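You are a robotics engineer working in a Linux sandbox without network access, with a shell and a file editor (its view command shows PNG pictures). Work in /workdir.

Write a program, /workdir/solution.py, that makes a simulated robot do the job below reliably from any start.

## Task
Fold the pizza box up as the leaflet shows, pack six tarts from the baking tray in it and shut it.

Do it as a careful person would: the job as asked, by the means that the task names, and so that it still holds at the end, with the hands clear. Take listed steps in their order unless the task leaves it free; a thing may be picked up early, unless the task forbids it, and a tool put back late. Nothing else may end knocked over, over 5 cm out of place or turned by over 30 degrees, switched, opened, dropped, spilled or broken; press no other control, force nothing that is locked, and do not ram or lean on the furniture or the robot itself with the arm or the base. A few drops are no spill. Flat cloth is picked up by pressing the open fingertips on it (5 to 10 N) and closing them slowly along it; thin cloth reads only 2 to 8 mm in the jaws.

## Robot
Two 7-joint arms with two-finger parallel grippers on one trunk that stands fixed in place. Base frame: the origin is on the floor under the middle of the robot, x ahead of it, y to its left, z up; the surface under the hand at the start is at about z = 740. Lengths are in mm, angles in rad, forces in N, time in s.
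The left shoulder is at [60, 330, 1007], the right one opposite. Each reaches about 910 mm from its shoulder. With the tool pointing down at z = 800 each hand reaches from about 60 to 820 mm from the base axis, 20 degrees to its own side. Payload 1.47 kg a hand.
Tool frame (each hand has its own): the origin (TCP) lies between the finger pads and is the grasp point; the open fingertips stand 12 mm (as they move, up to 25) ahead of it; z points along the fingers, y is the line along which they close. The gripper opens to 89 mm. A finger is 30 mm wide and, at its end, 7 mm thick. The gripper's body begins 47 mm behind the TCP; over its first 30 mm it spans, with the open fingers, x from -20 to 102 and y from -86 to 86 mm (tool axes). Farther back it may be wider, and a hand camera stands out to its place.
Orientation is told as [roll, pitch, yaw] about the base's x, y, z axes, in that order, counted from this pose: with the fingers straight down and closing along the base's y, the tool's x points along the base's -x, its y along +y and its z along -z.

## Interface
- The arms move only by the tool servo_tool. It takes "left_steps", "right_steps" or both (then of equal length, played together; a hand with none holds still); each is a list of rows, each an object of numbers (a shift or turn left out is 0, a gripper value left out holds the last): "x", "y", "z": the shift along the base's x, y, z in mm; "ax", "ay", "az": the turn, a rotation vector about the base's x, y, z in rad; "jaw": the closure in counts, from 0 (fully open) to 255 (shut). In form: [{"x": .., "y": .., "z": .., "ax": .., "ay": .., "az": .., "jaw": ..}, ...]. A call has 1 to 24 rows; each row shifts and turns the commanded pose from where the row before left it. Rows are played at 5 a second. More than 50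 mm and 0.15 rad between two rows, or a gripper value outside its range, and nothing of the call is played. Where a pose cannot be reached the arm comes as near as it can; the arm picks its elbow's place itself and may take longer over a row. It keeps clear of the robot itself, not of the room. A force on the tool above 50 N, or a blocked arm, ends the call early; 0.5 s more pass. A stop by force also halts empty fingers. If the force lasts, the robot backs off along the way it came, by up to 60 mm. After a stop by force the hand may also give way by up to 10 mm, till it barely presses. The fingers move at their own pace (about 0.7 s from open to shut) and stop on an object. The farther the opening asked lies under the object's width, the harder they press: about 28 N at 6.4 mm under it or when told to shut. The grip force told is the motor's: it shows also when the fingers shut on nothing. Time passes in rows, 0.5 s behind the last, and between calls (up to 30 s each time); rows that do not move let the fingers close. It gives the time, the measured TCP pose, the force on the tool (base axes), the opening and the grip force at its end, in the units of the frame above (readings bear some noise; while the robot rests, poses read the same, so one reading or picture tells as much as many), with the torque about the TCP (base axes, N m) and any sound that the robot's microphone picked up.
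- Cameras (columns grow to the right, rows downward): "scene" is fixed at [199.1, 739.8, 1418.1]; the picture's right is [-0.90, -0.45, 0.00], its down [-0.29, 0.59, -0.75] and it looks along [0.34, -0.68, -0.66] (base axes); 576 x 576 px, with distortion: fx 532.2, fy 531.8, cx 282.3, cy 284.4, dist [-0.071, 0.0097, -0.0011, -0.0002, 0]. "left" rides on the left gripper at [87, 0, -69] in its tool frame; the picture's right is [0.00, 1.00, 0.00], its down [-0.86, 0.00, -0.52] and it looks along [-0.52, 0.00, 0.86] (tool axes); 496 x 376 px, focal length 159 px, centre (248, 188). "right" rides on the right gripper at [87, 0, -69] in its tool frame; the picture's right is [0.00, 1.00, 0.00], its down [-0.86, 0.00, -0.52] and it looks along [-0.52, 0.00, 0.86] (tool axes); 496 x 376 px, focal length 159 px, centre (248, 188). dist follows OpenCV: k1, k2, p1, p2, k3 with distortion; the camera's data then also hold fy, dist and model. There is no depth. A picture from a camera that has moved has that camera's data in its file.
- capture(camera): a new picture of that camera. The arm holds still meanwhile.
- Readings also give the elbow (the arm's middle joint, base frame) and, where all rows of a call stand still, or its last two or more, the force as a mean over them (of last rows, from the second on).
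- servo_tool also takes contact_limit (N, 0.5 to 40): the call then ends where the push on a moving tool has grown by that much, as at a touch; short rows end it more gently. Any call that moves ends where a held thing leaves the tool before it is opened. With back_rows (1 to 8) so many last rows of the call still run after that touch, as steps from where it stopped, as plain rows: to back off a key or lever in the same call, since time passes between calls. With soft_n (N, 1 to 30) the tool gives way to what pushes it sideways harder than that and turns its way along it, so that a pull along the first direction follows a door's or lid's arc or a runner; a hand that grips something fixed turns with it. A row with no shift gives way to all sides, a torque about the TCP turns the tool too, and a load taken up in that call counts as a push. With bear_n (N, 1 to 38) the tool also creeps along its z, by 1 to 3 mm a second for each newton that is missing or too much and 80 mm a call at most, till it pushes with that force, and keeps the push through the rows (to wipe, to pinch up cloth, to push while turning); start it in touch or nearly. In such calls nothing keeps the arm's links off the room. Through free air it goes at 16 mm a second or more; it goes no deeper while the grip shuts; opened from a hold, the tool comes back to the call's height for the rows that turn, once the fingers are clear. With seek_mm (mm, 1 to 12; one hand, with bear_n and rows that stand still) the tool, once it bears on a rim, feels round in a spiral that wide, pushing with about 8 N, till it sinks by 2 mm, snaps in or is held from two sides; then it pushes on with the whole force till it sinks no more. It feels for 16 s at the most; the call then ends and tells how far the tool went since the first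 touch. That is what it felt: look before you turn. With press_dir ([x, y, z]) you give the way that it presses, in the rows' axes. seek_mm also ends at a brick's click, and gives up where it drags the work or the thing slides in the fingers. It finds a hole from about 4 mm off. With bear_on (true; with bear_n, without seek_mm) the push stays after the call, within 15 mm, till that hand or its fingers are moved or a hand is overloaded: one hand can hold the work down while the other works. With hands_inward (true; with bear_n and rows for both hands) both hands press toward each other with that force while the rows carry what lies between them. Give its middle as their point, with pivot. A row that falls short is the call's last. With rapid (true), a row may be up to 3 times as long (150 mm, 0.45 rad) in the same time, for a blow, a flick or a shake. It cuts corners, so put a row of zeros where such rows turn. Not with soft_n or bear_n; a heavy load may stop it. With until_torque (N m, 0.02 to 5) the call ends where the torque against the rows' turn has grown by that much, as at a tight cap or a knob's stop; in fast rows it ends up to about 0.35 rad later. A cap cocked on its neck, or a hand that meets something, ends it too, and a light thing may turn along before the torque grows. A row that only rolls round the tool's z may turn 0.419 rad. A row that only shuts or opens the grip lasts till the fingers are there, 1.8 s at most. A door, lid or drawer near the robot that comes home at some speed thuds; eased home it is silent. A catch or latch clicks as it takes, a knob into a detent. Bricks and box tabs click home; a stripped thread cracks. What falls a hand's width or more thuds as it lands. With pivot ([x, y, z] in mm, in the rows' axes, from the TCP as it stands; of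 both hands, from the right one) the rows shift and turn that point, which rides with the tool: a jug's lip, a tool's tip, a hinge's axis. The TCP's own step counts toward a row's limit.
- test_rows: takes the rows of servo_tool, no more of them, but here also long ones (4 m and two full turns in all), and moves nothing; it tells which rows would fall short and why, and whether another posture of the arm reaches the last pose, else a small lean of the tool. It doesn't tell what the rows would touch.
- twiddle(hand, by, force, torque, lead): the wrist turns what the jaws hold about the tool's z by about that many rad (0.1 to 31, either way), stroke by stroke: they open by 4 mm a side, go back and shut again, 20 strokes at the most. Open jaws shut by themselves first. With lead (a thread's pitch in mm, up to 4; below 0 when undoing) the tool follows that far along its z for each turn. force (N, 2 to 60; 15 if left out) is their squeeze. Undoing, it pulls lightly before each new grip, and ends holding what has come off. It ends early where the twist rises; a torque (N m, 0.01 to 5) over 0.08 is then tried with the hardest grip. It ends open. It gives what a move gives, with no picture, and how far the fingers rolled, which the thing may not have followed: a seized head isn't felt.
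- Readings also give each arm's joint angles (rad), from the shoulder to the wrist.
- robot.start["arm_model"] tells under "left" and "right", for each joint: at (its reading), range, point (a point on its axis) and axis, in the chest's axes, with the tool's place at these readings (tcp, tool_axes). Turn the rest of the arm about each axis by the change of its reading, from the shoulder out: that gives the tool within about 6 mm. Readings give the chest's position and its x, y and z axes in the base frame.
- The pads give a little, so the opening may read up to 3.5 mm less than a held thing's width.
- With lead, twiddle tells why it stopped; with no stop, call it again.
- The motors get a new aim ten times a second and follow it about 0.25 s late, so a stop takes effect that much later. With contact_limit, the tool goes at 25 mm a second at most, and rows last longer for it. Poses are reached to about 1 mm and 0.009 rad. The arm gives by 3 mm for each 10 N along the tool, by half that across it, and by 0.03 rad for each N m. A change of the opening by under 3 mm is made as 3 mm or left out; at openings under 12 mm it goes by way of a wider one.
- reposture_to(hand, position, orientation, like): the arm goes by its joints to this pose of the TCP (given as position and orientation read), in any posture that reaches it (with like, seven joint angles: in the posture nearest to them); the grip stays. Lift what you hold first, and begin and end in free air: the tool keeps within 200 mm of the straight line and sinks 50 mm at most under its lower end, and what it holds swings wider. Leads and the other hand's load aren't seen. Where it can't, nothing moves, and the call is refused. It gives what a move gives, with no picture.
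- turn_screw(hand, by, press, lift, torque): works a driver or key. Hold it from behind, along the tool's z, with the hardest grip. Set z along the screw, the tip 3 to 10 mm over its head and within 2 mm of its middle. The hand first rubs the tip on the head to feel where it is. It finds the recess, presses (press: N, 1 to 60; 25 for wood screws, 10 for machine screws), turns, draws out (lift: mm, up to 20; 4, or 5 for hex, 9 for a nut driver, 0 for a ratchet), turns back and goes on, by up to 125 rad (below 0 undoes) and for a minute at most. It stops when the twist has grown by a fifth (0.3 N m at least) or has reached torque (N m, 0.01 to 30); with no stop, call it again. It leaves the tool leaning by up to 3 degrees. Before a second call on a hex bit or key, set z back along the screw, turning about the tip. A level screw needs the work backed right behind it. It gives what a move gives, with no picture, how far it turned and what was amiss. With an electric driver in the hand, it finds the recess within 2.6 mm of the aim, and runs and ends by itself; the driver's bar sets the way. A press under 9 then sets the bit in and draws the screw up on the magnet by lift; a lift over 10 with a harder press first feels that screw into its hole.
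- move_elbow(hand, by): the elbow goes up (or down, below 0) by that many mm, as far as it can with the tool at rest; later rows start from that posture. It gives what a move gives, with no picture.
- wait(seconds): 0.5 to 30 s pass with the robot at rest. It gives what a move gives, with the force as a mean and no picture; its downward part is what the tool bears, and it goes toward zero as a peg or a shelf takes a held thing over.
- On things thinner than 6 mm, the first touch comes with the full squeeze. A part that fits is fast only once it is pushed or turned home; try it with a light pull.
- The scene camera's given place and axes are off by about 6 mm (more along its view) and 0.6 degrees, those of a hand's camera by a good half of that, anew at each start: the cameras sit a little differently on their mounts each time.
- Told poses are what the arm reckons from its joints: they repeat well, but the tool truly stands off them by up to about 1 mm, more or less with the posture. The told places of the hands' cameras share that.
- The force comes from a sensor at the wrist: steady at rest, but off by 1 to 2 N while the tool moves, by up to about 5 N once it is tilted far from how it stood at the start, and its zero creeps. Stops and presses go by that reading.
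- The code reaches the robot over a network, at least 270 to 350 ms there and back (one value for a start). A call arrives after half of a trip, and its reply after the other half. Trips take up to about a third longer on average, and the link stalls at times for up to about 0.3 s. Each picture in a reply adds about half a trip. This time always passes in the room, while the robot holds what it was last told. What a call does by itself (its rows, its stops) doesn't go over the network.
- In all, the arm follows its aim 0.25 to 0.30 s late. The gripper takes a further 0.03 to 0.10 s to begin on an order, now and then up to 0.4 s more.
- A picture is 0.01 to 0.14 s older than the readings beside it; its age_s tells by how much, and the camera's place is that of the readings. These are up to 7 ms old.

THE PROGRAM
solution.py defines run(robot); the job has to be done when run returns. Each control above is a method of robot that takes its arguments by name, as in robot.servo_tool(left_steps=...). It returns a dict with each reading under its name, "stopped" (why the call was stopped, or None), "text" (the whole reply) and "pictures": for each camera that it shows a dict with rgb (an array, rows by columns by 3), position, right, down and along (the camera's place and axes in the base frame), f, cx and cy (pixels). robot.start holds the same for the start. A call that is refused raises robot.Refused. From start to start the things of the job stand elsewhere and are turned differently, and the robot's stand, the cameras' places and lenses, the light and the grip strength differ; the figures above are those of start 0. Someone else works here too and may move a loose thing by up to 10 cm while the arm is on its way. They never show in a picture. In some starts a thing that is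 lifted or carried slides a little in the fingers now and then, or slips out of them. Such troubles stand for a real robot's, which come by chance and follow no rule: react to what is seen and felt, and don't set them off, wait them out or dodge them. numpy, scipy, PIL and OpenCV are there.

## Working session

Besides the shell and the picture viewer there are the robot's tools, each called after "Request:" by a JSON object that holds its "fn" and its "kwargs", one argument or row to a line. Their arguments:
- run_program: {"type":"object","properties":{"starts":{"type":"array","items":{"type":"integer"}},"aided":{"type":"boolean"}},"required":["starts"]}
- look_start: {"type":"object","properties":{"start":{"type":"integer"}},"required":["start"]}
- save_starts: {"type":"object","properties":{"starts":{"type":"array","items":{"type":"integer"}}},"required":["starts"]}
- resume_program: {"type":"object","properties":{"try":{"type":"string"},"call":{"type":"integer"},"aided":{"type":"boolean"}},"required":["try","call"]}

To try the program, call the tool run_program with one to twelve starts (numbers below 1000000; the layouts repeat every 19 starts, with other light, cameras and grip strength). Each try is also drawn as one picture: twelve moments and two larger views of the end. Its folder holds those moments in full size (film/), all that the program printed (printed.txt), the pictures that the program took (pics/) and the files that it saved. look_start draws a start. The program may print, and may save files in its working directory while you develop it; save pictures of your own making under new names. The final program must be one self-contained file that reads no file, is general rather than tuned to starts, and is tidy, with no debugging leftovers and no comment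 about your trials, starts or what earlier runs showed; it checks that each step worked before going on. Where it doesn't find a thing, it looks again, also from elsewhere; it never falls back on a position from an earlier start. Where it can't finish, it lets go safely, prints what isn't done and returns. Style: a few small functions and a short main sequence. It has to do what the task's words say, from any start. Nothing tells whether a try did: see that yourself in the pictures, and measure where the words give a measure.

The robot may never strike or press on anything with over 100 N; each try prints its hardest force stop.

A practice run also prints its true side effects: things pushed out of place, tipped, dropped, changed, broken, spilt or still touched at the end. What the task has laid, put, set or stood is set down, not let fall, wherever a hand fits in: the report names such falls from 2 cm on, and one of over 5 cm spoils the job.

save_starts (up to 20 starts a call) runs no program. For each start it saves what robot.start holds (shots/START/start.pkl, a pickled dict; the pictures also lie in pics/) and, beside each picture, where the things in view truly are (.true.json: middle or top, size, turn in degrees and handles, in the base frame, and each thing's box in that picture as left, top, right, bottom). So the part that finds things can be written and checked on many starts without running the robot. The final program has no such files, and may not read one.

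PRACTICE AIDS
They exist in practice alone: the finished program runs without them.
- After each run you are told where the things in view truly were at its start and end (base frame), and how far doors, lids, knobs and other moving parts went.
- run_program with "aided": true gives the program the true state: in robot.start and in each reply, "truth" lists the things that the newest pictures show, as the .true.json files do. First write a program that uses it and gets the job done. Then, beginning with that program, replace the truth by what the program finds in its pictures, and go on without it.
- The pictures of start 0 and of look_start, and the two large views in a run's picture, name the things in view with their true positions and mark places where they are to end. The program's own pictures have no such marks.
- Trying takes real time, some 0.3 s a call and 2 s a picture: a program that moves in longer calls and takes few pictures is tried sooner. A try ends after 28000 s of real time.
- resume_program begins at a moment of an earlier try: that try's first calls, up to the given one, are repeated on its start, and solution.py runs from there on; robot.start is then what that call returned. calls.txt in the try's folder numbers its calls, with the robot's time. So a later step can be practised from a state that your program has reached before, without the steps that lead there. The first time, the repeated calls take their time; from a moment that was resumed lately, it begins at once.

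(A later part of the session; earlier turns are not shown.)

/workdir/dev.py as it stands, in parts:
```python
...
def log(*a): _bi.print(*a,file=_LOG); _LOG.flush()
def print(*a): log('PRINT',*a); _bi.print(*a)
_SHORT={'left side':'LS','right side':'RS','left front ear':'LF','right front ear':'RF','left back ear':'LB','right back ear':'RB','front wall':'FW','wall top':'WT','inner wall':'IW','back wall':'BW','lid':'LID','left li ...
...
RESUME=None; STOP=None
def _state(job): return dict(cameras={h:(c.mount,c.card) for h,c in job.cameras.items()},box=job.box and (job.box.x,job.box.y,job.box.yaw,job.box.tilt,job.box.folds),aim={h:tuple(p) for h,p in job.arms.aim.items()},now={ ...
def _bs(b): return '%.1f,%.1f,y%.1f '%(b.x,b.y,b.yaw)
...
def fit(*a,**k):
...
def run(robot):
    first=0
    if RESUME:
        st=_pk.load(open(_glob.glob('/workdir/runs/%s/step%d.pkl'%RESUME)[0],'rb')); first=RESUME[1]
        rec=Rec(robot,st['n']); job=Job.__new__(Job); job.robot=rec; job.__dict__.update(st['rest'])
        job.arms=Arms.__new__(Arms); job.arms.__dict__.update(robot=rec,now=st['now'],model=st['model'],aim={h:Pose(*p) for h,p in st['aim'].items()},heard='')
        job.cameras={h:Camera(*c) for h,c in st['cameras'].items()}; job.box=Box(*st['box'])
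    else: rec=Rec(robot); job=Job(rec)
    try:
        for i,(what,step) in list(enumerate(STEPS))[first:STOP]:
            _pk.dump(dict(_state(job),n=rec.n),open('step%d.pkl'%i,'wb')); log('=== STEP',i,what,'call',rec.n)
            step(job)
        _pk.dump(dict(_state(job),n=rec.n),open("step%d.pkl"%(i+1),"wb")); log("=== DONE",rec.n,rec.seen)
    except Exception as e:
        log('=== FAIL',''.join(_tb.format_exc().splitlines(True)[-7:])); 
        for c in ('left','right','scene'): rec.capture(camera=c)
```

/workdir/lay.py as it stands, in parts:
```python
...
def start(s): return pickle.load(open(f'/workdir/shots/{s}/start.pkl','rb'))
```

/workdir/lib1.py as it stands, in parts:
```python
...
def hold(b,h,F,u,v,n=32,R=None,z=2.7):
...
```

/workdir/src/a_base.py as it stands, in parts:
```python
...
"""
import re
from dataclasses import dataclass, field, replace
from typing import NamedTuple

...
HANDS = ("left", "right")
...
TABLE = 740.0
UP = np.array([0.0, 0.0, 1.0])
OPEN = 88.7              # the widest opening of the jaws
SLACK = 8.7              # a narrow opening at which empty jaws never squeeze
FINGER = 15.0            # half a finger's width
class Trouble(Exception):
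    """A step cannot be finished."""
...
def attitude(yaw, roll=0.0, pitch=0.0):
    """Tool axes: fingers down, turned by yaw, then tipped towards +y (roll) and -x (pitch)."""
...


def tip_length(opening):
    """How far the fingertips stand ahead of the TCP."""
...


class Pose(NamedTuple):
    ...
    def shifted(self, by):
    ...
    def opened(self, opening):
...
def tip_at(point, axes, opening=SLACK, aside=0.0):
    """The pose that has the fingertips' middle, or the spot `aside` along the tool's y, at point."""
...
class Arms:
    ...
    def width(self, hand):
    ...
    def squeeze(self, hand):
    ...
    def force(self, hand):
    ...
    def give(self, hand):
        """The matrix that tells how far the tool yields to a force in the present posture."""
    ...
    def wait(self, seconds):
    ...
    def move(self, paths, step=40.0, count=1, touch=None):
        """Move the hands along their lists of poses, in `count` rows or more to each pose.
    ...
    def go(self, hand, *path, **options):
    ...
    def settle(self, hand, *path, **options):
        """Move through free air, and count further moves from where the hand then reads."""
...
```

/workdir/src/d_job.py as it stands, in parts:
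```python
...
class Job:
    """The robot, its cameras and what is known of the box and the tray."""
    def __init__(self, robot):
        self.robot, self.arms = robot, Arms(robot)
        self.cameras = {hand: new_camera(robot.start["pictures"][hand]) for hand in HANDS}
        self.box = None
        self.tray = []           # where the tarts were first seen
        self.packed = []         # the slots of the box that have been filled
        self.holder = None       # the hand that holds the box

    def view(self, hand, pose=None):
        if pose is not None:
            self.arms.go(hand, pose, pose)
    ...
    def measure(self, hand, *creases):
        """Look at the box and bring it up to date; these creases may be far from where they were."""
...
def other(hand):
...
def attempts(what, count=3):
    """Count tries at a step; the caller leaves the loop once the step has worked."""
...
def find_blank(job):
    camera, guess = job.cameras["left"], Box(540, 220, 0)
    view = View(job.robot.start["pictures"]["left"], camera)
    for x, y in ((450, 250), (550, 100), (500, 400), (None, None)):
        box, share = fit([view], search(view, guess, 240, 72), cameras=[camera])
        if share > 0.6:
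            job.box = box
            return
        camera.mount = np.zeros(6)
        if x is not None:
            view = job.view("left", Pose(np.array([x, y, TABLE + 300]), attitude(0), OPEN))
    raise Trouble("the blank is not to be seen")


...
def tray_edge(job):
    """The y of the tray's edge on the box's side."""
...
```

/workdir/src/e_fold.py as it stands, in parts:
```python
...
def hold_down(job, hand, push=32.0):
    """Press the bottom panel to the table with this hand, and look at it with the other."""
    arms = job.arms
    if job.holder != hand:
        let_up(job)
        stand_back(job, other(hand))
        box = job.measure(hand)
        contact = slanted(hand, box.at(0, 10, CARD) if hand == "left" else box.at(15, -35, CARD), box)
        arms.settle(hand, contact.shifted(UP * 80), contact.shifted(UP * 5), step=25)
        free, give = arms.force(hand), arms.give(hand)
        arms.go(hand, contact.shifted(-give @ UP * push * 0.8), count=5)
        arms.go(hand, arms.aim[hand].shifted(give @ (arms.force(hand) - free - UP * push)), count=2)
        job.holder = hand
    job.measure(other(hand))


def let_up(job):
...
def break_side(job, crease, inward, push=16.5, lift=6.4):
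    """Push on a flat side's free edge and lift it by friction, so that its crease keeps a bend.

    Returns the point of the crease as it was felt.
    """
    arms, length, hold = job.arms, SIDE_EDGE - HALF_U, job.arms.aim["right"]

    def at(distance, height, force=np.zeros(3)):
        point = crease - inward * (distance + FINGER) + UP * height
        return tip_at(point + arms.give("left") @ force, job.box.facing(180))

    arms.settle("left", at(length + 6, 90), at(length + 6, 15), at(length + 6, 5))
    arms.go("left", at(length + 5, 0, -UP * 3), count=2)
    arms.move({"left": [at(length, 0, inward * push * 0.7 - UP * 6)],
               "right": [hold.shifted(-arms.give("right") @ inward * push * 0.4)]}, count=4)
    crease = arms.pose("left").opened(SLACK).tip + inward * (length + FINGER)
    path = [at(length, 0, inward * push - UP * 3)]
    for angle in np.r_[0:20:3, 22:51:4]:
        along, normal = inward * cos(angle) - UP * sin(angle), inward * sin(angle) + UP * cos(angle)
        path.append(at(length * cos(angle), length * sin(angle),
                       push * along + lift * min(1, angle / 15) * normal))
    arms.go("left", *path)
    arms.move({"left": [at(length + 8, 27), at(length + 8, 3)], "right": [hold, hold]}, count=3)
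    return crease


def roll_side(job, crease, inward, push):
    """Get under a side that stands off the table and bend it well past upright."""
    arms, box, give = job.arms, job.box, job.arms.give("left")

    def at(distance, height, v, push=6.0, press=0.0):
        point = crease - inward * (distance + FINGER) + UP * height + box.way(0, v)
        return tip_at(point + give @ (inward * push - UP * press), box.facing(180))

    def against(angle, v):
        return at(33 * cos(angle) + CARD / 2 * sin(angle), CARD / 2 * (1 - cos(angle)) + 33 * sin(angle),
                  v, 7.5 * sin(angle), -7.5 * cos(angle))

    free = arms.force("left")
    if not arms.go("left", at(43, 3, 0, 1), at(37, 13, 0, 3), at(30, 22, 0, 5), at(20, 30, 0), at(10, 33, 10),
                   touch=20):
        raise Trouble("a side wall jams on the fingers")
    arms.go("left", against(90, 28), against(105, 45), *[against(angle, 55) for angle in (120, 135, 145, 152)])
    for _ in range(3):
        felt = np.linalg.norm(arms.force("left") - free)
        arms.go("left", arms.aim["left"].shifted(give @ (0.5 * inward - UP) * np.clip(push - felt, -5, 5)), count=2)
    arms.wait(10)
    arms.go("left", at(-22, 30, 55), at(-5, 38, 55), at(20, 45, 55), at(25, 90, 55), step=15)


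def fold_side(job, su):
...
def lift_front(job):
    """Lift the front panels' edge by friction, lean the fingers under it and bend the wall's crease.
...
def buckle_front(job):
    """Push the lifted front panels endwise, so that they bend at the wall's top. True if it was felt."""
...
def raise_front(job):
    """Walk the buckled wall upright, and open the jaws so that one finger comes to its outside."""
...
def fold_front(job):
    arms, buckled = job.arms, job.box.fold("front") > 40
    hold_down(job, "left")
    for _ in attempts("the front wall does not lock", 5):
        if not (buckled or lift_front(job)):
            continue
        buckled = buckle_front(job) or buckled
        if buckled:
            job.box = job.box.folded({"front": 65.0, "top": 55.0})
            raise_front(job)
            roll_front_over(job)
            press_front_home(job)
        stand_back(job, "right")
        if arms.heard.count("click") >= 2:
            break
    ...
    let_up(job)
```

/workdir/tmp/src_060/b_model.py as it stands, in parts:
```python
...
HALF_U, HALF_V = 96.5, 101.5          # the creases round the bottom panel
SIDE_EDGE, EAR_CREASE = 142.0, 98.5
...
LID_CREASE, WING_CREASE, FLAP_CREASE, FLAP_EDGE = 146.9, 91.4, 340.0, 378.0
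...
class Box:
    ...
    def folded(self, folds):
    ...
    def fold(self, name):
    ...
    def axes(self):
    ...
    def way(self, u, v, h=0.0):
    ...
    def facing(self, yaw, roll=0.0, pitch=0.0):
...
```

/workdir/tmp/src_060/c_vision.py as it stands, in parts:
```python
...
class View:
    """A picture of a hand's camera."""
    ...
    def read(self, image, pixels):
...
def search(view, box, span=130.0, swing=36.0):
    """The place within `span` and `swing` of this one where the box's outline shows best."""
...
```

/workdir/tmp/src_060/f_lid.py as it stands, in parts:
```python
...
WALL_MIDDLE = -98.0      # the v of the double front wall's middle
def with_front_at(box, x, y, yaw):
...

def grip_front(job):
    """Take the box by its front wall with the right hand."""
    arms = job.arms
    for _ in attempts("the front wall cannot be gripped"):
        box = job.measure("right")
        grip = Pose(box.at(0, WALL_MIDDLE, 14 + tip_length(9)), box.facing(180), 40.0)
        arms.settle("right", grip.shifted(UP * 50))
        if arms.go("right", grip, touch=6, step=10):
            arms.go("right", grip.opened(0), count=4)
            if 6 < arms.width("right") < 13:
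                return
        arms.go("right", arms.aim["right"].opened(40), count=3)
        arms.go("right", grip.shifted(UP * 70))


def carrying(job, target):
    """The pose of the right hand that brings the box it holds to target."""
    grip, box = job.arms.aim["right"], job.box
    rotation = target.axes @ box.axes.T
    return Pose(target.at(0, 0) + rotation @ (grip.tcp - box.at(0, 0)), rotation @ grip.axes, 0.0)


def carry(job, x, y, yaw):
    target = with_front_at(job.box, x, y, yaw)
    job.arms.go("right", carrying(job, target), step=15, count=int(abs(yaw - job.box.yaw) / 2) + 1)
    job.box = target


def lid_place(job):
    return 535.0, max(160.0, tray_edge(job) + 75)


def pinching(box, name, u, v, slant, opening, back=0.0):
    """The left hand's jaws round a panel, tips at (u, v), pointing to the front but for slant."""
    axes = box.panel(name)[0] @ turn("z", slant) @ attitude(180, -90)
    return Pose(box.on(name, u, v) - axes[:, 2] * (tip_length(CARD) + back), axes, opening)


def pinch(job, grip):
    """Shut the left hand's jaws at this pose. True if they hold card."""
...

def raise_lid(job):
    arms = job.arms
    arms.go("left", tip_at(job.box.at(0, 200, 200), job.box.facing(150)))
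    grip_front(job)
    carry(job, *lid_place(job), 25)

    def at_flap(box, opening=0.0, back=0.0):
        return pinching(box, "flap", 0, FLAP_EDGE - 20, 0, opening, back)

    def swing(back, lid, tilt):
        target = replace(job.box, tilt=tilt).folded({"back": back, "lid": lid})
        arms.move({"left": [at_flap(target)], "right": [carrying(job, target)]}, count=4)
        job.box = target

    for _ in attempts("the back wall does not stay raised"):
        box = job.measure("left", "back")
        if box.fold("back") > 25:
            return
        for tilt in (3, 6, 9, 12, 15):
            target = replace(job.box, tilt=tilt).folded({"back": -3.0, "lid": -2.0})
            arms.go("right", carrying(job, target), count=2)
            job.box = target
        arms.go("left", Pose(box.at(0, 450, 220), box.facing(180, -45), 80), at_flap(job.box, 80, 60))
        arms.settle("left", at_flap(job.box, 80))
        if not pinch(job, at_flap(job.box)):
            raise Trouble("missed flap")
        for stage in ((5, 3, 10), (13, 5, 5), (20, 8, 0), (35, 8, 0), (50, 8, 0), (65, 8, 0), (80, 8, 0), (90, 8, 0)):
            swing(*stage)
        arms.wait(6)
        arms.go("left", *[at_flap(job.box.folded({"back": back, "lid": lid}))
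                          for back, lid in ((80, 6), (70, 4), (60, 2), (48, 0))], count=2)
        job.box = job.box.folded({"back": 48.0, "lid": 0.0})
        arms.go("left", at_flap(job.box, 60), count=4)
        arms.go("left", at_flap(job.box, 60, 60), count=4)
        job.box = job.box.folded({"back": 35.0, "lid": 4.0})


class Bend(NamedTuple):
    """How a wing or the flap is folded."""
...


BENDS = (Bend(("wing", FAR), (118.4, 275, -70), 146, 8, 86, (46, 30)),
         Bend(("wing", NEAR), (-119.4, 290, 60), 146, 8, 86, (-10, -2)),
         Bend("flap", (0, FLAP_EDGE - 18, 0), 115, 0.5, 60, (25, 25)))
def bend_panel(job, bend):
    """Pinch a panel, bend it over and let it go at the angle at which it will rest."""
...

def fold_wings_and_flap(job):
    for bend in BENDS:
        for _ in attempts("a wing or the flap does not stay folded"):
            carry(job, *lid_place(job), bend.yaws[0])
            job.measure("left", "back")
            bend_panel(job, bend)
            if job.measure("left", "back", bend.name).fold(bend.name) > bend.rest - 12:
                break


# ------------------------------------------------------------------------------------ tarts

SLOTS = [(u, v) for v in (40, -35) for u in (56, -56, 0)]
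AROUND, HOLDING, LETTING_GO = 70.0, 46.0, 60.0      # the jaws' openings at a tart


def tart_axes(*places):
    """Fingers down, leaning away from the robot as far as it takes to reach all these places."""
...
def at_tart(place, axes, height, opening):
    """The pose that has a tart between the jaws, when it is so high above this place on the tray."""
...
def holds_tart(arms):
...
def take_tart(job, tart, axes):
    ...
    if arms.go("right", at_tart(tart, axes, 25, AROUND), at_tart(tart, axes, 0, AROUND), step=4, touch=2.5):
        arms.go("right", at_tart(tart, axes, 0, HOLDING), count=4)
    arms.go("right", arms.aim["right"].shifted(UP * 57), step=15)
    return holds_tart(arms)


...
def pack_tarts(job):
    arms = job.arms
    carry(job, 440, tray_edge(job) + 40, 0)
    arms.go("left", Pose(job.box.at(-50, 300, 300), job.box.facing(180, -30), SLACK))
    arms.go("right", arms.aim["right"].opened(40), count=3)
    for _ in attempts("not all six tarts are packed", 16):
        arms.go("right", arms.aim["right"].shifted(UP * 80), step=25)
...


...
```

Request:
{"fn": "resume_program", "kwargs": {
  "try": "063_start7",
  "call": 43,
  "aided": true
}}

```text
start 7: the program ran to its end; ended at 368 s after 154 calls; force stops 10, the hardest at 50 N; side effects: none; picture: runs/065_start7/film.png
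truly, at the start (base frame, mm): pizza box middle [576.0, 196.0, 741.0], turned -3.0 degrees; tart middle [712.0, -80.0, 754.0], turned -157.0 degrees; pizza box inside top [576.0, 198.0, 743.0], turned -3.0 degrees; tart middle [628.0, -79.0, 754.0], turned 89.0 degrees; tart middle [796.0, -81.0, 754.0], turned -43.0 degrees; tart middle [711.0, -163.0, 754.0], turned -100.0 degrees; tart middle [795.0, -164.0, 754.0], turned 14.0 degrees; tart middle [627.0, -162.0, 754.0], turned 146.0 degrees; pizza box left side middle [457.0, 203.0, 741.0], turned to 0.0 degrees (shut 90.0, open 0.0); pizza box left front ear middle [449.0, 77.0, 741.0], turned to -0.0 degrees (shut 90.0, open 0.0); pizza box left back ear middle [465.0, 327.0, 741.0], turned to 0.0 degrees (shut 90.0, open 0.0); rinse arm middle [705.0, -310.0, 762.0], turned 0.0 degrees; pizza box inner wall middle [565.0, 21.0, 741.0], turned to 0.0 degrees (shut 90.0, open 0.0); baking tray middle [711.0, -121.0, 744.0], turned 89.0 degrees; wash nozzle middle [595.0, -465.0, 764.0], turned -90.0 degrees; pizza box front wall middle [568.0, 72.0, 741.0], turned to -0.0 degrees (shut 90.0, open 0.0)
truly, at the end (base frame, mm): pizza box middle [518.0, 208.0, 741.0], turned -14.0 degrees; tart middle [712.0, -80.0, 754.0], turned -157.0 degrees; pizza box inside top [518.0, 210.0, 743.0], turned -14.0 degrees; tart middle [628.0, -79.0, 754.0], turned 89.0 degrees; tart middle [796.0, -81.0, 754.0], turned -43.0 degrees; tart middle [711.0, -163.0, 754.0], turned -100.0 degrees; tart middle [795.0, -164.0, 754.0], turned 14.0 degrees; tart middle [627.0, -162.0, 754.0], turned 146.0 degrees; pizza box front wall middle [488.0, 87.0, 742.0], turned to 0.8 degrees (shut 90.0, open 0.0); pizza box right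 front ear middle [603.0, 57.0, 742.0], turned to 0.7 degrees (shut 90.0, open 0.0); pizza box right side middle [634.0, 180.0, 742.0], turned to 0.9 degrees (shut 90.0, open 0.0); pizza box left front ear middle [372.0, 113.0, 742.0], turned to 0.4 degrees (shut 90.0, open 0.0); pizza box lid middle [576.0, 444.0, 741.0], turned to -0.0 degrees (shut 90.0, open 0.0); pizza box left side middle [402.0, 236.0, 742.0], turned to 0.7 degrees (shut 90.0, open 0.0); pizza box left lid wing middle [470.0, 473.0, 742.0], turned to 0.5 degrees (shut 90.0, open 0.0); pizza box back wall middle [547.0, 329.0, 741.0], turned to 0.0 degrees (shut 90.0, open 0.0)
truly, parts that move: pizza box left side turns from 90 (shut) to 0 (open) degrees: 0 at the start, 0 to 0.8 on the way, 0.7 at the end; pizza box left front ear turns from 90 (shut) to 0 (open) degrees: -0 at the start, -0 to 0.4 on the way, 0.4 at the end; pizza box left back ear turns from 90 (shut) to 0 (open) degrees: 0 at the start, 0 to 0.6 on the way, 0.6 at the end; pizza box inner wall turns from 90 (shut) to 0 (open) degrees: 0 at the start, 0 to 0 on the way, -0 at the end; pizza box front wall turns from 90 (shut) to 0 (open) degrees: -0 at the start, -0 to 0.9 on the way, 0.8 at the end; pizza box wall top turns from 90 (shut) to 0 (open) degrees: -0 at the start, -0 to -0 on the way, -0 at the end; pizza box back wall turns from 90 (shut) to 0 (open) degrees: 0 at the start, 0 to 0 on the way, 0 at the end; pizza box lid turns from 90 (shut) to 0 (open) degrees: -0 at the start, -0.5 to -0 on the way, -0 at the end
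```

```bash
cd /workdir; W=400 ./lg | grep -e EXP -e FAIL -e Error
```

```text
EXP 45 33 (1, 0) -7/34 d1.6  -11/31 d11.1 STOP (-1, 0) -7/36 d1.8 STOP (0, 1) -7/33 d0.2  -10/30 d6.4  -10/26 d13.7 (0, -1) -4/36 d0.3  -14/36 d3.2 STOP
EXP 45 25 (1, 0) -5/25 d0.6  -9/24 d7.0  -9/24 d20.5 (-1, 0) -6/27 d1.4 STOP (0, 1) -4/25 d0.2 STOP (0, -1) -2/28 d0.2  -11/27 d3.3  -12/30 d10.1
EXP 45 18 (1, 0) -4/18 d0.4  -6/17 d7.7  -7/17 d17.2 (-1, 0) -4/19 d0.5  -7/20 d6.5  -8/22 d14.8 (0, 1) -5/20 d0.2  -8/20 d4.8  -8/18 d11.5 (0, -1) -1/19 d0.2  -8/19 d3.1  -8/21 d8.3
EXP 45w 33 (1, 0) -6/36 d2.6  -10/32 d12.6 STOP (-1, 0) -5/34 d3.7  -13/33 d8.9  -14/36 d21.0 (0, 1) -5/33 d0.5  -13/31 d5.3  -9/25 d13.4 (0, -1) -7/36 d0.4  -14/35 d3.7 STOP
EXP 0 33 (1, 0) -11/37 d0.9 STOP (-1, 0) -6/36 d0.9 STOP (0, 1) -10/35 d0.2 STOP (0, -1) -4/37 d0.2 STOP
EXP 60 33 (1, 0) -8/30 d1.1  -11/28 d13.0  -11/28 d27.0 (-1, 0) -6/31 d1.6  -12/29 d11.1 STOP (0, 1) -7/29 d0.2  -8/26 d7.4  -9/23 d13.8 (0, -1) -3/30 d0.2  -10/31 d4.8  -11/34 d11.2
```

```bash
cd /workdir; python3 - <<'E'
def sub(path, old, new):
    s=open(path).read()
    assert s.count(old)==1, (path, s.count(old), old[:60])
    open(path,'w').write(s.replace(old,new))
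A,D,E,F='src/a_base.py','src/d_job.py','src/e_fold.py','src/f_lid.py'
sub(A,'import re\n','import re\nfrom contextlib import suppress\n')
sub(D,'''        self.holder = None       # the hand that holds the box
''','''        self.holder = None       # the hand that holds the box
        self.pressing = None     # its pose, while it presses the box straight down
        self.source = None       # the pose at which the last tart was taken
''')
sub(E,'''        job.holder = hand
    job.measure(other(hand))

''','''        job.holder, job.pressing = hand, arms.aim[hand]
    job.measure(other(hand))


def bracing(job, force):
    """The pose in which the hand that holds the box down also pushes it along the table."""
    return job.pressing.shifted(job.arms.give(job.holder) @ force)

''')
sub(E,'''    arms, length, hold = job.arms, SIDE_EDGE - HALF_U, job.arms.aim["right"]
''','''    arms, length = job.arms, SIDE_EDGE - HALF_U
''')
sub(E,'''"right": [hold.shifted(-arms.give("right") @ inward * push * 0.4)]}, count=4)
    crease = arms.pose("left").opened(SLACK).tip + inward * (length + FINGER)
    path = [at(length, 0, inward * push - UP * 3)]
''','''"right": [bracing(job, -inward * 7)]}, count=4)
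    crease = arms.pose("left").opened(SLACK).tip + inward * (length + FINGER)
    path = [at(length, 0, inward * push - UP * 3)]
''')
sub(E,'''    arms.go("left", *path)
    arms.move({"left": [at(length + 8, 27), at(length + 8, 3)], "right": [hold, hold]}, count=3)
''','''    arms.move({"left": path, "right": [bracing(job, -inward * 11)] * len(path)})
    arms.move({"left": [at(length + 8, 27), at(length + 8, 3)], "right": [job.pressing] * 2}, count=3)
''')
sub(E,'''    free = arms.force("left")
    if not arms.go("left", at(43''','''    free = arms.force("left")
    arms.go("right", bracing(job, -inward * 5))
    if not arms.go("left", at(43''')
sub(E,'''at(25, 90, 55), step=15)
''','''at(25, 90, 55), step=15)
    arms.go("right", job.pressing)
''')
sub(E,'''    hold_down(job, "left")
    for _ in attempts("the front wall does not lock", 5):
        if not (buckled or lift_front(job)):
            continue
        buckled = buckle_front(job) or buckled
        if buckled:
            job.box = job.box.folded({"front": 65.0, "top": 55.0})
            raise_front(job)
''','''    hold_down(job, "left")
    for _ in attempts("the front wall does not lock", 5):
        arms.go("left", bracing(job, job.box.way(0, -5)))
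        if not (buckled or lift_front(job)):
            continue
        buckled = buckle_front(job) or buckled
        if buckled:
            job.box = job.box.folded({"front": 65.0, "top": 55.0})
            arms.go("left", job.pressing)
            raise_front(job)
''')
s=open(F).read()
a=s.index('def grip_front'); b=s.index('def carrying')
s=s[:a]+'''def grip_front(job):
    """Take the box by its front wall with the right hand."""
    arms = job.arms
    for _ in attempts("the front wall cannot be gripped", 4):
        if job.holder == "right":
            return
        box = job.measure("right")
        grip = Pose(box.at(0, WALL_MIDDLE, 14 + tip_length(9)), box.facing(180), 40.0)
        arms.settle("right", grip.shifted(UP * 50))
        if arms.go("right", grip, touch=6, step=10):
            arms.go("right", grip.opened(0), count=4)
        if 6 < arms.width("right") < 13:
            job.holder = "right"
        else:
            release_front(job)


def release_front(job):
    job.holder = None
    job.arms.go("right", job.arms.aim["right"].opened(40), count=3)
    job.arms.go("right", job.arms.aim["right"].shifted(UP * 70), step=25)


'''+s[b:]
a=s.index('def carry(job'); b=s.index('def lid_place')
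s=s[:a]+'''def carry(job, x, y, yaw):
    grip_front(job)
    target = with_front_at(job.box, x, y, yaw)
    job.arms.go("right", carrying(job, target), step=15, count=int(abs(yaw - job.box.yaw) / 2) + 1)
    job.box = target


def tip_box(job, tilt):
    for angle in np.linspace(job.box.tilt, tilt, 6)[1:]:
        target = replace(job.box, tilt=angle)
        job.arms.go("right", carrying(job, target), count=2)
        job.box = target


'''+s[b:]
a=s.index('def raise_lid'); b=s.index('class Bend')
s=s[:a]+'''def raise_lid(job):
    """Tip the box so that the flap comes off the table, pinch the flap and swing the back wall up."""
    arms = job.arms

    def at_flap(box, opening=0.0, back=0.0):
        return pinching(box, "flap", 0, FLAP_EDGE - 20, 0, opening, back)

    def swing(back, lid, tilt):
        target = replace(job.box, tilt=tilt).folded({"back": back, "lid": lid})
        arms.move({"left": [at_flap(target)], "right": [carrying(job, target)]}, count=4)
        job.box = target

    arms.go("left", tip_at(job.box.at(0, 200, 260), job.box.facing(180)))
    carry(job, *lid_place(job), 25)
    for _ in attempts("the back wall does not stay raised", 4):
        box = job.measure("left", "back")
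        if box.fold("back") > 22:
            return
        tip_box(job, 15)
        job.box = job.box.folded({"back": box.fold("back") - 3, "lid": -2.0})
        arms.go("left", Pose(box.at(0, 450, 220), box.facing(180, -45), 80), at_flap(job.box, 80, 60))
        arms.settle("left", at_flap(job.box, 80))
        if not pinch(job, at_flap(job.box)):
            arms.go("left", at_flap(job.box, 80), at_flap(job.box, 80, 60), count=4)
            tip_box(job, 0)
            continue
        for stage in ((5, 3, 10), (13, 5, 5), (20, 8, 0), (35, 8, 0), (50, 8, 0), (65, 8, 0), (80, 8, 0), (90, 8, 0)):
            swing(*stage)
        arms.wait(6)
        arms.go("left", *[at_flap(job.box.folded({"back": back, "lid": lid}))
                          for back, lid in ((80, 6), (70, 4), (60, 2), (48, 0))], count=2)
        job.box = job.box.folded({"back": 48.0, "lid": 0.0})
        arms.go("left", at_flap(job.box, 60), at_flap(job.box, 60, 60), count=4)
        job.box = job.box.folded({"back": 35.0, "lid": 4.0})


'''+s[b:]
a=s.index('def fold_wings_and_flap'); b=s.index('# ------------------------------------------------------------------------------------ tarts')
s=s[:a]+'''def fold_wings_and_flap(job):
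    for bend in BENDS:
        for _ in attempts("a wing or the flap does not stay folded", 4):
            if job.box.fold(bend.name) > bend.rest - 12:
                break
            carry(job, *lid_place(job), bend.yaws[0])
            job.measure("left", "back", bend.name)
            bend_panel(job, bend)
            job.measure("left", "back", bend.name)


def set_by_tray(job):
    carry(job, 440, tray_edge(job) + 40, 0)
    release_front(job)


'''+s[b:]
s=s.replace('''        arms.go("right", at_tart(tart, axes, 0, HOLDING), count=4)
''','''        job.source = at_tart(tart, axes, 0, HOLDING)
        arms.go("right", job.source, count=4)
''')
s=s.replace('''    carry(job, 440, tray_edge(job) + 40, 0)
    arms.go("left", Pose(job.box.at(-50, 300, 300), job.box.facing(180, -30), SLACK))
    arms.go("right", arms.aim["right"].opened(40), count=3)
''','''    arms.go("left", Pose(job.box.at(-50, 300, 300), job.box.facing(180, -30), SLACK))
''')
a=s.index('STEPS = ')
s=s[:a]+'''# ------------------------------------------------------------------------------------- the job

def put_back(job):
    """Set the tart in the right hand down where it was taken."""
    arms, source = job.arms, job.source
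    here = arms.pose("right").opened(HOLDING)
    high = source.shifted(UP * 60)
    arms.go("right", here._replace(tcp=np.r_[here.tcp[:2], high.tcp[2]]), high, step=20)
    arms.go("right", source, step=5, touch=3)
    arms.go("right", arms.aim["right"].opened(LETTING_GO), count=3)


def let_go(job):
    """Free both hands from whatever they were doing, the one that holds the box last."""
    arms = job.arms
    for hand in sorted(HANDS, key=lambda hand: hand == job.holder):
        with suppress(Trouble, job.robot.Refused):
            if hand == "right" and job.box and job.box.tilt:
                tip_box(job, 0)
            if hand == "right" and holds_tart(arms):
                put_back(job)
        with suppress(Trouble, job.robot.Refused):
            pose = arms.pose(hand).shifted(UP * 2)
            if 1.5 < pose.opening < 15 and arms.squeeze(hand) > 10:
                pose = pose.opened(30)
            back = pose.shifted(-90 * pose.axes[:, 2])
            arms.go(hand, pose, count=4)
            arms.go(hand, back, back.shifted(UP * max(0, TABLE + 200 - back.tcp[2])), step=25)
    job.holder = None
    job.box = job.box and replace(job.box, tilt=0.0)


def persist(job, step):
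    """Do a step, and begin it anew with free hands where it fails. True once it has worked."""
    for _ in range(3):
        try:
            step(job)
            return True
        except (Trouble, job.robot.Refused) as trouble:
            print("Letting go:", trouble)
            let_go(job)
    return False


STEPS = (("bring the blank into reach", bring_blank), ("fold the sides up", fold_sides),
         ("fold the ears in", fold_ears), ("fold and lock the front wall", fold_front),
         ("raise the back wall", raise_lid), ("fold the wings and the flap", fold_wings_and_flap),
         ("set the box by the tray", set_by_tray), ("pack the tarts", pack_tarts), ("shut the lid", shut_lid))


def run(robot):
    job = Job(robot)
    for number, (_, step) in enumerate(STEPS):
        if not persist(job, step):
            print("Not done:", ", ".join(name for name, _ in STEPS[number:]))
            return
    print("The box is folded, packed with six tarts and shut.")
'''
open(F,'w').write(s)
sub(D,'''    view = View(job.robot.start["pictures"]["left"], camera)
    for x, y in ((450, 250), (550, 100), (500, 400), (None, None)):
        box, share = fit([view], search(view, guess, 240, 72), cameras=[camera])
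        if share > 0.6:
            job.box = box
            return
        camera.mount = np.zeros(6)
        if x is not None:
            view = job.view("left", Pose(np.array([x, y, TABLE + 300]), attitude(0), OPEN))
''','''    for x, y in ((None, None), (450, 250), (550, 100), (500, 400)):
        view = job.view("left", x and Pose(np.array([x, y, TABLE + 300]), attitude(90), OPEN))
        box, share = fit([view], search(view, guess, 240, 72), cameras=[camera])
        if share > 0.6:
            job.box = box
            return
        camera.mount = np.zeros(6)
''')
sub('dev.py','''            step(job)
''','''            if not persist(job,step): raise Trouble('gave up')
''')
sub('dev.py','''def print(*a): log('PRINT',*a); _bi.print(*a)''','''def print(*a): log('PRINT',*a); _bi.print(*[str(x)[:100] for x in a])''')
E
./mk
```

```text
(no output)
```

Request:
{"fn": "run_program", "kwargs": {
  "starts": [7],
  "aided": true
}}

```text
start 7: the program ran to its end; ended at 97 s after 53 calls; force stops 0; side effects: pizza box is still touched; picture: runs/066_start7/film.png
truly, at the start (base frame, mm): pizza box middle [576.0, 196.0, 741.0], turned -3.0 degrees; tart middle [712.0, -80.0, 754.0], turned -157.0 degrees; pizza box inside top [576.0, 198.0, 743.0], turned -3.0 degrees; tart middle [628.0, -79.0, 754.0], turned 89.0 degrees; tart middle [796.0, -81.0, 754.0], turned -43.0 degrees; tart middle [711.0, -163.0, 754.0], turned -100.0 degrees; tart middle [795.0, -164.0, 754.0], turned 14.0 degrees; tart middle [627.0, -162.0, 754.0], turned 146.0 degrees; pizza box left side middle [457.0, 203.0, 741.0], turned to 0.0 degrees (shut 90.0, open 0.0); pizza box left front ear middle [449.0, 77.0, 741.0], turned to -0.0 degrees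 (shut 90.0, open 0.0); pizza box left back ear middle [465.0, 327.0, 741.0], turned to 0.0 degrees (shut 90.0, open 0.0); rinse arm middle [705.0, -310.0, 762.0], turned 0.0 degrees; pizza box inner wall middle [565.0, 21.0, 741.0], turned to 0.0 degrees (shut 90.0, open 0.0); baking tray middle [711.0, -121.0, 744.0], turned 89.0 degrees; wash nozzle middle [595.0, -465.0, 764.0], turned -90.0 degrees; pizza box front wall middle [568.0, 72.0, 741.0], turned to -0.0 degrees (shut 90.0, open 0.0)
truly, at the end (base frame, mm): pizza box middle [504.0, 213.0, 741.0], turned -14.0 degrees; tart middle [712.0, -80.0, 754.0], turned -157.0 degrees; pizza box inside top [504.0, 215.0, 743.0], turned -14.0 degrees; tart middle [628.0, -79.0, 754.0], turned 89.0 degrees; tart middle [796.0, -81.0, 754.0], turned -43.0 degrees; tart middle [711.0, -163.0, 754.0], turned -100.0 degrees; tart middle [795.0, -164.0, 754.0], turned 14.0 degrees; tart middle [627.0, -162.0, 754.0], turned 146.0 degrees; pizza box front wall middle [474.0, 92.0, 741.0], turned to 0.0 degrees (shut 90.0, open 0.0); pizza box wall top middle [468.0, 67.0, 742.0], turned to -0.0 degrees (shut 90.0, open 0.0); pizza box right side middle [620.0, 185.0, 742.0], turned to 0.1 degrees (shut 90.0, open 0.0); pizza box inner wall middle [462.0, 42.0, 742.0], turned to -0.0 degrees (shut 90.0, open 0.0); pizza box right front ear middle [590.0, 62.0, 742.0], turned to 0.0 degrees (shut 90.0, open 0.0); pizza box left side middle [388.0, 241.0, 742.0], turned to 0.2 degrees (shut 90.0, open 0.0); pizza box left front ear middle [358.0, 118.0, 742.0], turned to 0.0 degrees (shut 90.0, open 0.0); pizza box lid middle [561.0, 449.0, 741.0], turned to -0.0 degrees (shut 90.0, open 0.0)
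truly, parts that move: pizza box left side turns from 90 (shut) to 0 (open) degrees: 0 at the start, 0 to 0.2 on the way, 0.2 at the end; pizza box left front ear turns from 90 (shut) to 0 (open) degrees: -0 at the start, -0 to -0 on the way, 0 at the end; pizza box left back ear turns from 90 (shut) to 0 (open) degrees: 0 at the start, 0 to 0.2 on the way, 0.2 at the end; pizza box inner wall turns from 90 (shut) to 0 (open) degrees: 0 at the start, 0 to 0 on the way, -0 at the end; pizza box front wall turns from 90 (shut) to 0 (open) degrees: -0 at the start, -0 to -0 on the way, 0 at the end; pizza box wall top turns from 90 (shut) to 0 (open) degrees: 0 at the start, 0 to 0 on the way, -0 at the end; pizza box right front ear turns from 90 (shut) to 0 (open) degrees: -0 at the start, -0 to -0 on the way, 0 at the end; pizza box back wall turns from 90 (shut) to 0 (open) degrees: -0 at the start, -0 to -0 on the way, 0 at the end
```

```bash
cd /workdir; W=130 ./lg | sed -n '/STEP 3/,/STEP 4/p' | grep -v cap; ./lg | grep -e === -e PRINT
```

```text
=== STEP 0 bring the blank into reach call 0
=== STEP 1 fold the sides up call 44
=== FAIL   File "solution.py", line 724, in hold_down
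```

```bash
cd /workdir; ./lg | tail -14
```

```text
48  R 506,157,775 F0,0,0 w9.3    
49  R 503,156,770 F-1,-2,27 w9.3    
50  R 503,155,770 F0,-1,33 w9.6    
=== FAIL   File "solution.py", line 724, in hold_down
    job.measure(other(hand))
    ~~~~~~~~~~~^^^^^^^^^^^^^
  File "solution.py", line 1369, in _m
    _pk.dump((_state(job),hand,cr),open('meas%03d.pkl'%job.robot.n,'wb'))
    ~~~~~~~~^^^^^^^^^^^^^^^^^^^^^^^^^^^^^^^^^^^^^^^^^^^^^^^^^^^^^^^^^^^^^
_pickle.PicklingError: Can't pickle <class '<run_path>.Pose'>: import of module '<run_path>' failed

51 cap left    
52 cap right    
53 cap scene    
```

```bash
cd /workdir; python3 - <<'E'
s=open('dev.py').read()
s=s.replace("rest={k:v for k,v in job.__dict__.items()","rest={k:(tuple(v) if isinstance(v,Pose) else v) for k,v in job.__dict__.items()")
s=s.replace("job.__dict__.update(st['rest'])","job.__dict__.update({k:(Pose(*v) if isinstance(v,tuple) else v) for k,v in st['rest'].items()})")
open('dev.py','w').write(s)
E
./mk
```

```text
(no output)
```

Request:
{"fn": "run_program", "kwargs": {
  "starts": [7],
  "aided": true
}}

```text
start 7: the program ran to its end; ended at 638 s after 287 calls; force stops 1, the hardest at 50 N; side effects: none; picture: runs/067_start7/film.png
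truly, at the start (base frame, mm): pizza box middle [576.0, 196.0, 741.0], turned -3.0 degrees; tart middle [712.0, -80.0, 754.0], turned -157.0 degrees; pizza box inside top [576.0, 198.0, 743.0], turned -3.0 degrees; tart middle [628.0, -79.0, 754.0], turned 89.0 degrees; tart middle [796.0, -81.0, 754.0], turned -43.0 degrees; tart middle [711.0, -163.0, 754.0], turned -100.0 degrees; tart middle [795.0, -164.0, 754.0], turned 14.0 degrees; tart middle [627.0, -162.0, 754.0], turned 146.0 degrees; pizza box left side middle [457.0, 203.0, 741.0], turned to 0.0 degrees (shut 90.0, open 0.0); pizza box left front ear middle [449.0, 77.0, 741.0], turned to -0.0 degrees (shut 90.0, open 0.0); pizza box left back ear middle [465.0, 327.0, 741.0], turned to 0.0 degrees (shut 90.0, open 0.0); rinse arm middle [705.0, -310.0, 762.0], turned 0.0 degrees; pizza box inner wall middle [565.0, 21.0, 741.0], turned to 0.0 degrees (shut 90.0, open 0.0); baking tray middle [711.0, -121.0, 744.0], turned 89.0 degrees; wash nozzle middle [595.0, -465.0, 764.0], turned -90.0 degrees; pizza box front wall middle [568.0, 72.0, 741.0], turned to -0.0 degrees (shut 90.0, open 0.0)
truly, at the end (base frame, mm): pizza box middle [481.0, 214.0, 741.0], turned -12.0 degrees; tart middle [712.0, -80.0, 754.0], turned -157.0 degrees; pizza box inside top [482.0, 216.0, 743.0], turned -12.0 degrees; tart middle [628.0, -79.0, 754.0], turned 89.0 degrees; tart middle [796.0, -81.0, 754.0], turned -43.0 degrees; tart middle [711.0, -163.0, 754.0], turned -100.0 degrees; tart middle [795.0, -164.0, 754.0], turned 14.0 degrees; tart middle [627.0, -162.0, 754.0], turned 146.0 degrees; pizza box inner wall middle [447.0, 50.0, 772.0], turned to 20.9 degrees (shut 90.0, open 0.0); pizza box left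 back ear middle [430.0, 326.0, 766.0], turned to 87.9 degrees (shut 90.0, open 0.0); pizza box right back ear middle [571.0, 296.0, 764.0], turned to 88.1 degrees (shut 90.0, open 0.0); pizza box back wall middle [507.0, 336.0, 742.0], turned to 0.1 degrees (shut 90.0, open 0.0); pizza box wall top middle [451.0, 69.0, 756.0], turned to 1.3 degrees (shut 90.0, open 0.0); pizza box left side middle [385.0, 234.0, 764.0], turned to 85.9 degrees (shut 90.0, open 0.0); pizza box right side middle [576.0, 194.0, 764.0], turned to 89.1 degrees (shut 90.0, open 0.0); pizza box front wall middle [456.0, 93.0, 748.0], turned to 17.8 degrees (shut 90.0, open 0.0)
truly, parts that move: pizza box left side turns from 90 (shut) to 0 (open) degrees: 0 at the start, 0 to 149.7 on the way, 85.9 at the end; pizza box left front ear turns from 90 (shut) to 0 (open) degrees: -0 at the start, -41.6 to 150.8 on the way, 88.2 at the end; pizza box left back ear turns from 90 (shut) to 0 (open) degrees: 0 at the start, -41.6 to 150.8 on the way, 87.9 at the end; pizza box inner wall turns from 90 (shut) to 0 (open) degrees: 0 at the start, 0 to 34.6 on the way, 20.9 at the end; pizza box front wall turns from 90 (shut) to 0 (open) degrees: -0 at the start, -0 to 38.2 on the way, 17.8 at the end; pizza box wall top turns from 90 (shut) to 0 (open) degrees: 0 at the start, -1.3 to 8.3 on the way, 1.3 at the end; pizza box right front ear turns from 90 (shut) to 0 (open) degrees: -0 at the start, -72.3 to 152.6 on the way, 89.1 at the end; pizza box back wall turns from 90 (shut) to 0 (open) degrees: -0 at the start, -0 to 0.3 on the way, 0.1 at the end
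Letting go: a move was stopped: stopped in row 3 (right hand): the force on the tool passed its limit at 50 N (t
Letting go: the front wall does not lock
Letting go: the front wall does not lock
Letting go: the front wall does not lock
```

```bash
cd /workdir; W=130 ./lg | sed -n '/STEP 3/,/STEP 4/p' | grep -v cap; ./lg | grep -e === -e PRINT
```

```text
=== STEP 3 fold and lock the front wall call 164
165  R 419,116,890 F0,0,0 w9.0    
   MEAS right 481.4,215.7,y-12.1  err 0.4 -0.3 -0.1  q0.75
167  L 484,241,770 F-1,7,39 w8.0    
168  R 436,2,769 F0,0,0 w9.0    
169  R 436,3,765 F0,-1,4 w9.0    
170  R 436,9,765 F-2,-6,7 w8.3    box=481,215,741,y-12,t0
171  R 442,42,815 F0,0,0 w9.0    IW=19 box=481,217,741,y-12,t0
172  R 431,-15,815 F0,0,0 w9.0    
173  L 485,242,770 F0,8,39 w8.0    
174  R 436,2,769 F0,0,1 w9.0    
175  R 435,3,765 F0,-1,4 w9.0    
176  R 436,11,765 F0,-3,5 w9.0    
177  R 441,44,813 F-1,-2,-1 w9.0    FW=35 IW=35 WT=8
178  R 430,-13,815 F0,0,0 w9.0    FW=14 IW=21 WT=1 box=482,217,741,y-12,t0
179  L 485,242,770 F0,8,39 w8.3    
180  R 434,2,769 F0,0,0 w9.0    
181  R 435,2,765 F0,-1,4 w8.3    
182  R 436,10,765 F0,-3,4 w9.0    
183  R 443,43,814 F-1,-1,-1 w9.0    FW=38 IW=28 WT=6
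184  R 432,-15,814 F0,0,0 w9.0    FW=15 IW=21 WT=1
185  L 485,242,770 F1,7,39 w8.3    
186  R 436,2,769 F0,0,0 w9.0    
187  R 435,2,765 F0,-1,4 w9.0    
188  R 436,10,765 F0,-3,6 w9.0    box=482,216,741,y-12,t0
189  R 442,42,814 F0,-2,-1 w9.0    FW=38 IW=28 WT=5
190  R 431,-15,815 F0,0,0 w9.0    FW=16 IW=21 WT=1
191  L 485,241,770 F1,6,38 w8.3    
192  R 436,1,769 F0,0,0 w9.0    
193  R 435,3,765 F-1,-2,6 w9.0    
194  R 436,9,765 F-1,-3,6 w9.0    
195  R 442,41,813 F0,-1,-2 w9.0    FW=38 IW=26 WT=5
196  R 431,-15,814 F0,0,0 w9.0    FW=17 IW=21 WT=1
PRINT Letting go: the front wall does not lock
197  R 432,-16,816 F0,0,0 w9.0    
198  R 430,-16,939 F0,0,0 w9.0    
199  L 485,241,771 F2,0,2 w7.7    
200  L 496,303,939 F1,1,1 w8.0    
201  R 421,23,894 F0,0,0 w9.0    
202  L 468,349,889 F0,0,0 w8.0    
   MEAS left 481.7,215.6,y-11.9  err -0.3 -0.4 0.1  q0.85
204  L 486,242,775 F1,1,2 w8.0    
205  L 485,243,770 F0,1,28 w8.0    
206  L 484,243,770 F2,0,33 w8.0    
207  R 420,115,890 F0,0,0 w9.0    
   MEAS right 483.8,209.8,y-12.1  err 1.8 -6.2 -0.1  q0.50
209  L 484,243,770 F2,5,35 w8.3    
210  R 438,-3,770 F0,0,0 w9.0    
211  R 438,-2,764 F-0,-2,5 w9.0    
212  R 439,4,765 F0,-3,6 w8.3    
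213  R 445,37,813 F-1,-1,-1 w9.0    FW=36 IW=26 WT=4
214  R 434,-20,814 F0,0,0 w9.0    FW=17 IW=21 WT=1
215  L 484,242,770 F2,4,35 w8.3    
216  R 438,-3,769 F0,0,0 w9.0    
217  R 438,-3,765 F0,-2,4 w9.0    
218  R 438,4,764 F-1,-3,5 w8.3    
219  R 444,37,813 F0,-1,-1 w9.0    FW=36 IW=26 WT=4
220  R 433,-20,815 F0,0,1 w9.0    FW=17 IW=21 WT=1
221  L 484,242,770 F2,4,35 w8.3    
222  R 438,-3,769 F0,0,1 w9.0    
223  R 438,-3,765 F-1,-1,3 w9.0    
224  R 438,4,764 F-1,-1,3 w9.0    box=482,215,741,y-12,t0
225  R 444,36,814 F0,-1,-1 w9.0    FW=36 IW=26 WT=4
226  R 433,-20,815 F0,0,0 w9.0    FW=17 IW=21 WT=1
227  L 484,242,770 F2,4,35 w8.3    
228  R 438,-3,769 F0,0,0 w9.0    
229  R 437,-2,764 F0,0,2 w8.3    
230  R 438,4,765 F0,-2,4 w9.0    
231  R 445,37,814 F0,-2,-1 w9.0    FW=36 IW=26 WT=4
232  R 434,-19,815 F0,0,0 w9.0    FW=17 IW=21 WT=1
233  L 484,242,770 F2,4,35 w8.3    
234  R 438,-3,770 F0,0,0 w9.0    
235  R 437,-2,765 F-1,-2,5 w9.0    
236  R 438,5,764 F0,-2,3 w9.0    
237  R 444,38,814 F0,-1,-1 w9.0    FW=37 IW=26 WT=4
238  R 433,-18,815 F0,0,1 w9.0    FW=18 IW=21 WT=1
PRINT Letting go: the front wall does not lock
239  R 433,-18,817 F0,0,1 w9.0    
240  R 433,-18,940 F0,0,0 w9.0    box=481,215,741,y-12,t0
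241  L 484,241,772 F1,1,1 w8.0    
242  L 496,305,940 F1,1,1 w8.0    
243  R 421,18,895 F0,0,0 w9.0    
244  L 472,345,890 F0,0,0 w8.0    
   MEAS left 481.4,214.6,y-11.9  err 0.4 -0.4 0.1  q0.85
246  L 486,242,776 F1,1,2 w8.0    
247  L 484,241,770 F-1,1,28 w8.0    
248  L 484,241,770 F1,1,33 w8.0    
249  R 418,115,890 F0,0,0 w9.0    
   MEAS right 482.6,208.8,y-12.0  err 1.6 -6.2 -0.0  q0.47
251  L 484,241,770 F1,6,36 w8.3    
252  R 436,-3,771 F0,0,0 w9.0    
253  R 437,-4,765 F0,-0,3 w9.0    
254  R 437,3,764 F-1,-2,3 w9.0    
255  R 444,36,813 F-1,-1,-1 w9.0    FW=36 IW=26 WT=4
256  R 431,-20,815 F0,0,0 w9.0    FW=18 IW=21 WT=1
257  L 484,241,770 F1,6,36 w8.3    
258  R 436,-4,769 F0,0,0 w9.0    
259  R 437,-3,765 F-1,-1,3 w9.0    
260  R 437,4,764 F-1,-1,3 w9.0    
261  R 443,38,813 F0,-1,-2 w9.0    FW=37 IW=26 WT=4
262  R 432,-19,814 F0,0,0 w9.0    FW=18 IW=21 WT=1 box=481,214,741,y-12,t0
263  L 484,240,770 F2,4,33 w8.3    
264  R 438,-4,770 F0,0,0 w9.0    
265  R 436,-3,764 F-1,0,4 w9.0    
266  R 437,3,765 F0,-4,6 w8.3    
267  R 443,35,813 F0,-1,-1 w8.3    FW=36 IW=26 WT=4
268  R 431,-21,815 F0,0,0 w9.0    FW=18 IW=21 WT=1
269  L 483,240,770 F2,4,33 w8.3    
270  R 436,-4,769 F0,0,0 w9.0    
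271  R 437,-3,765 F0,0,2 w9.0    
272  R 436,3,765 F-1,-2,4 w8.3    
273  R 442,36,813 F0,-1,-1 w9.0    FW=36 IW=26 WT=4
274  R 431,-21,816 F0,0,0 w9.0    FW=18 IW=21 WT=1
275  L 484,240,770 F2,4,33 w8.3    
276  R 437,-4,770 F0,0,0 w9.0    
277  R 436,-4,765 F-1,-1,4 w9.0    
278  R 436,3,765 F-1,-2,3 w9.0    
279  R 442,36,814 F0,-1,-1 w9.0    FW=37 IW=26 WT=4
280  R 432,-21,815 F0,-1,1 w9.0    FW=18 IW=21 WT=1
PRINT Letting go: the front wall does not lock
281  R 432,-21,817 F0,0,0 w9.0    
282  R 431,-22,940 F0,0,0 w9.0    
283  L 484,239,772 F1,0,1 w8.0    
284  L 496,303,940 F1,1,1 w8.0    
=== FAIL Traceback (most recent call last):
  File "solution.py", line 1390, in run
    if not persist(job,step): raise Trouble('gave up')
                              ^^^^^^^^^^^^^^^^^^^^^^^^
<run_path>.Trouble: gave up

=== STEP 0 bring the blank into reach call 0
=== STEP 1 fold the sides up call 44
PRINT Letting go: a move was stopped: stopped in row 3 (right hand): the force on the tool passed its limit at 50 N (the readings are from after the stop); the commanded pose 
=== STEP 2 fold the ears in call 112
=== STEP 3 fold and lock the front wall call 164
PRINT Letting go: the front wall does not lock
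PRINT Letting go: the front wall does not lock
PRINT Letting go: the front wall does not lock
=== FAIL Traceback (most recent call last):
```

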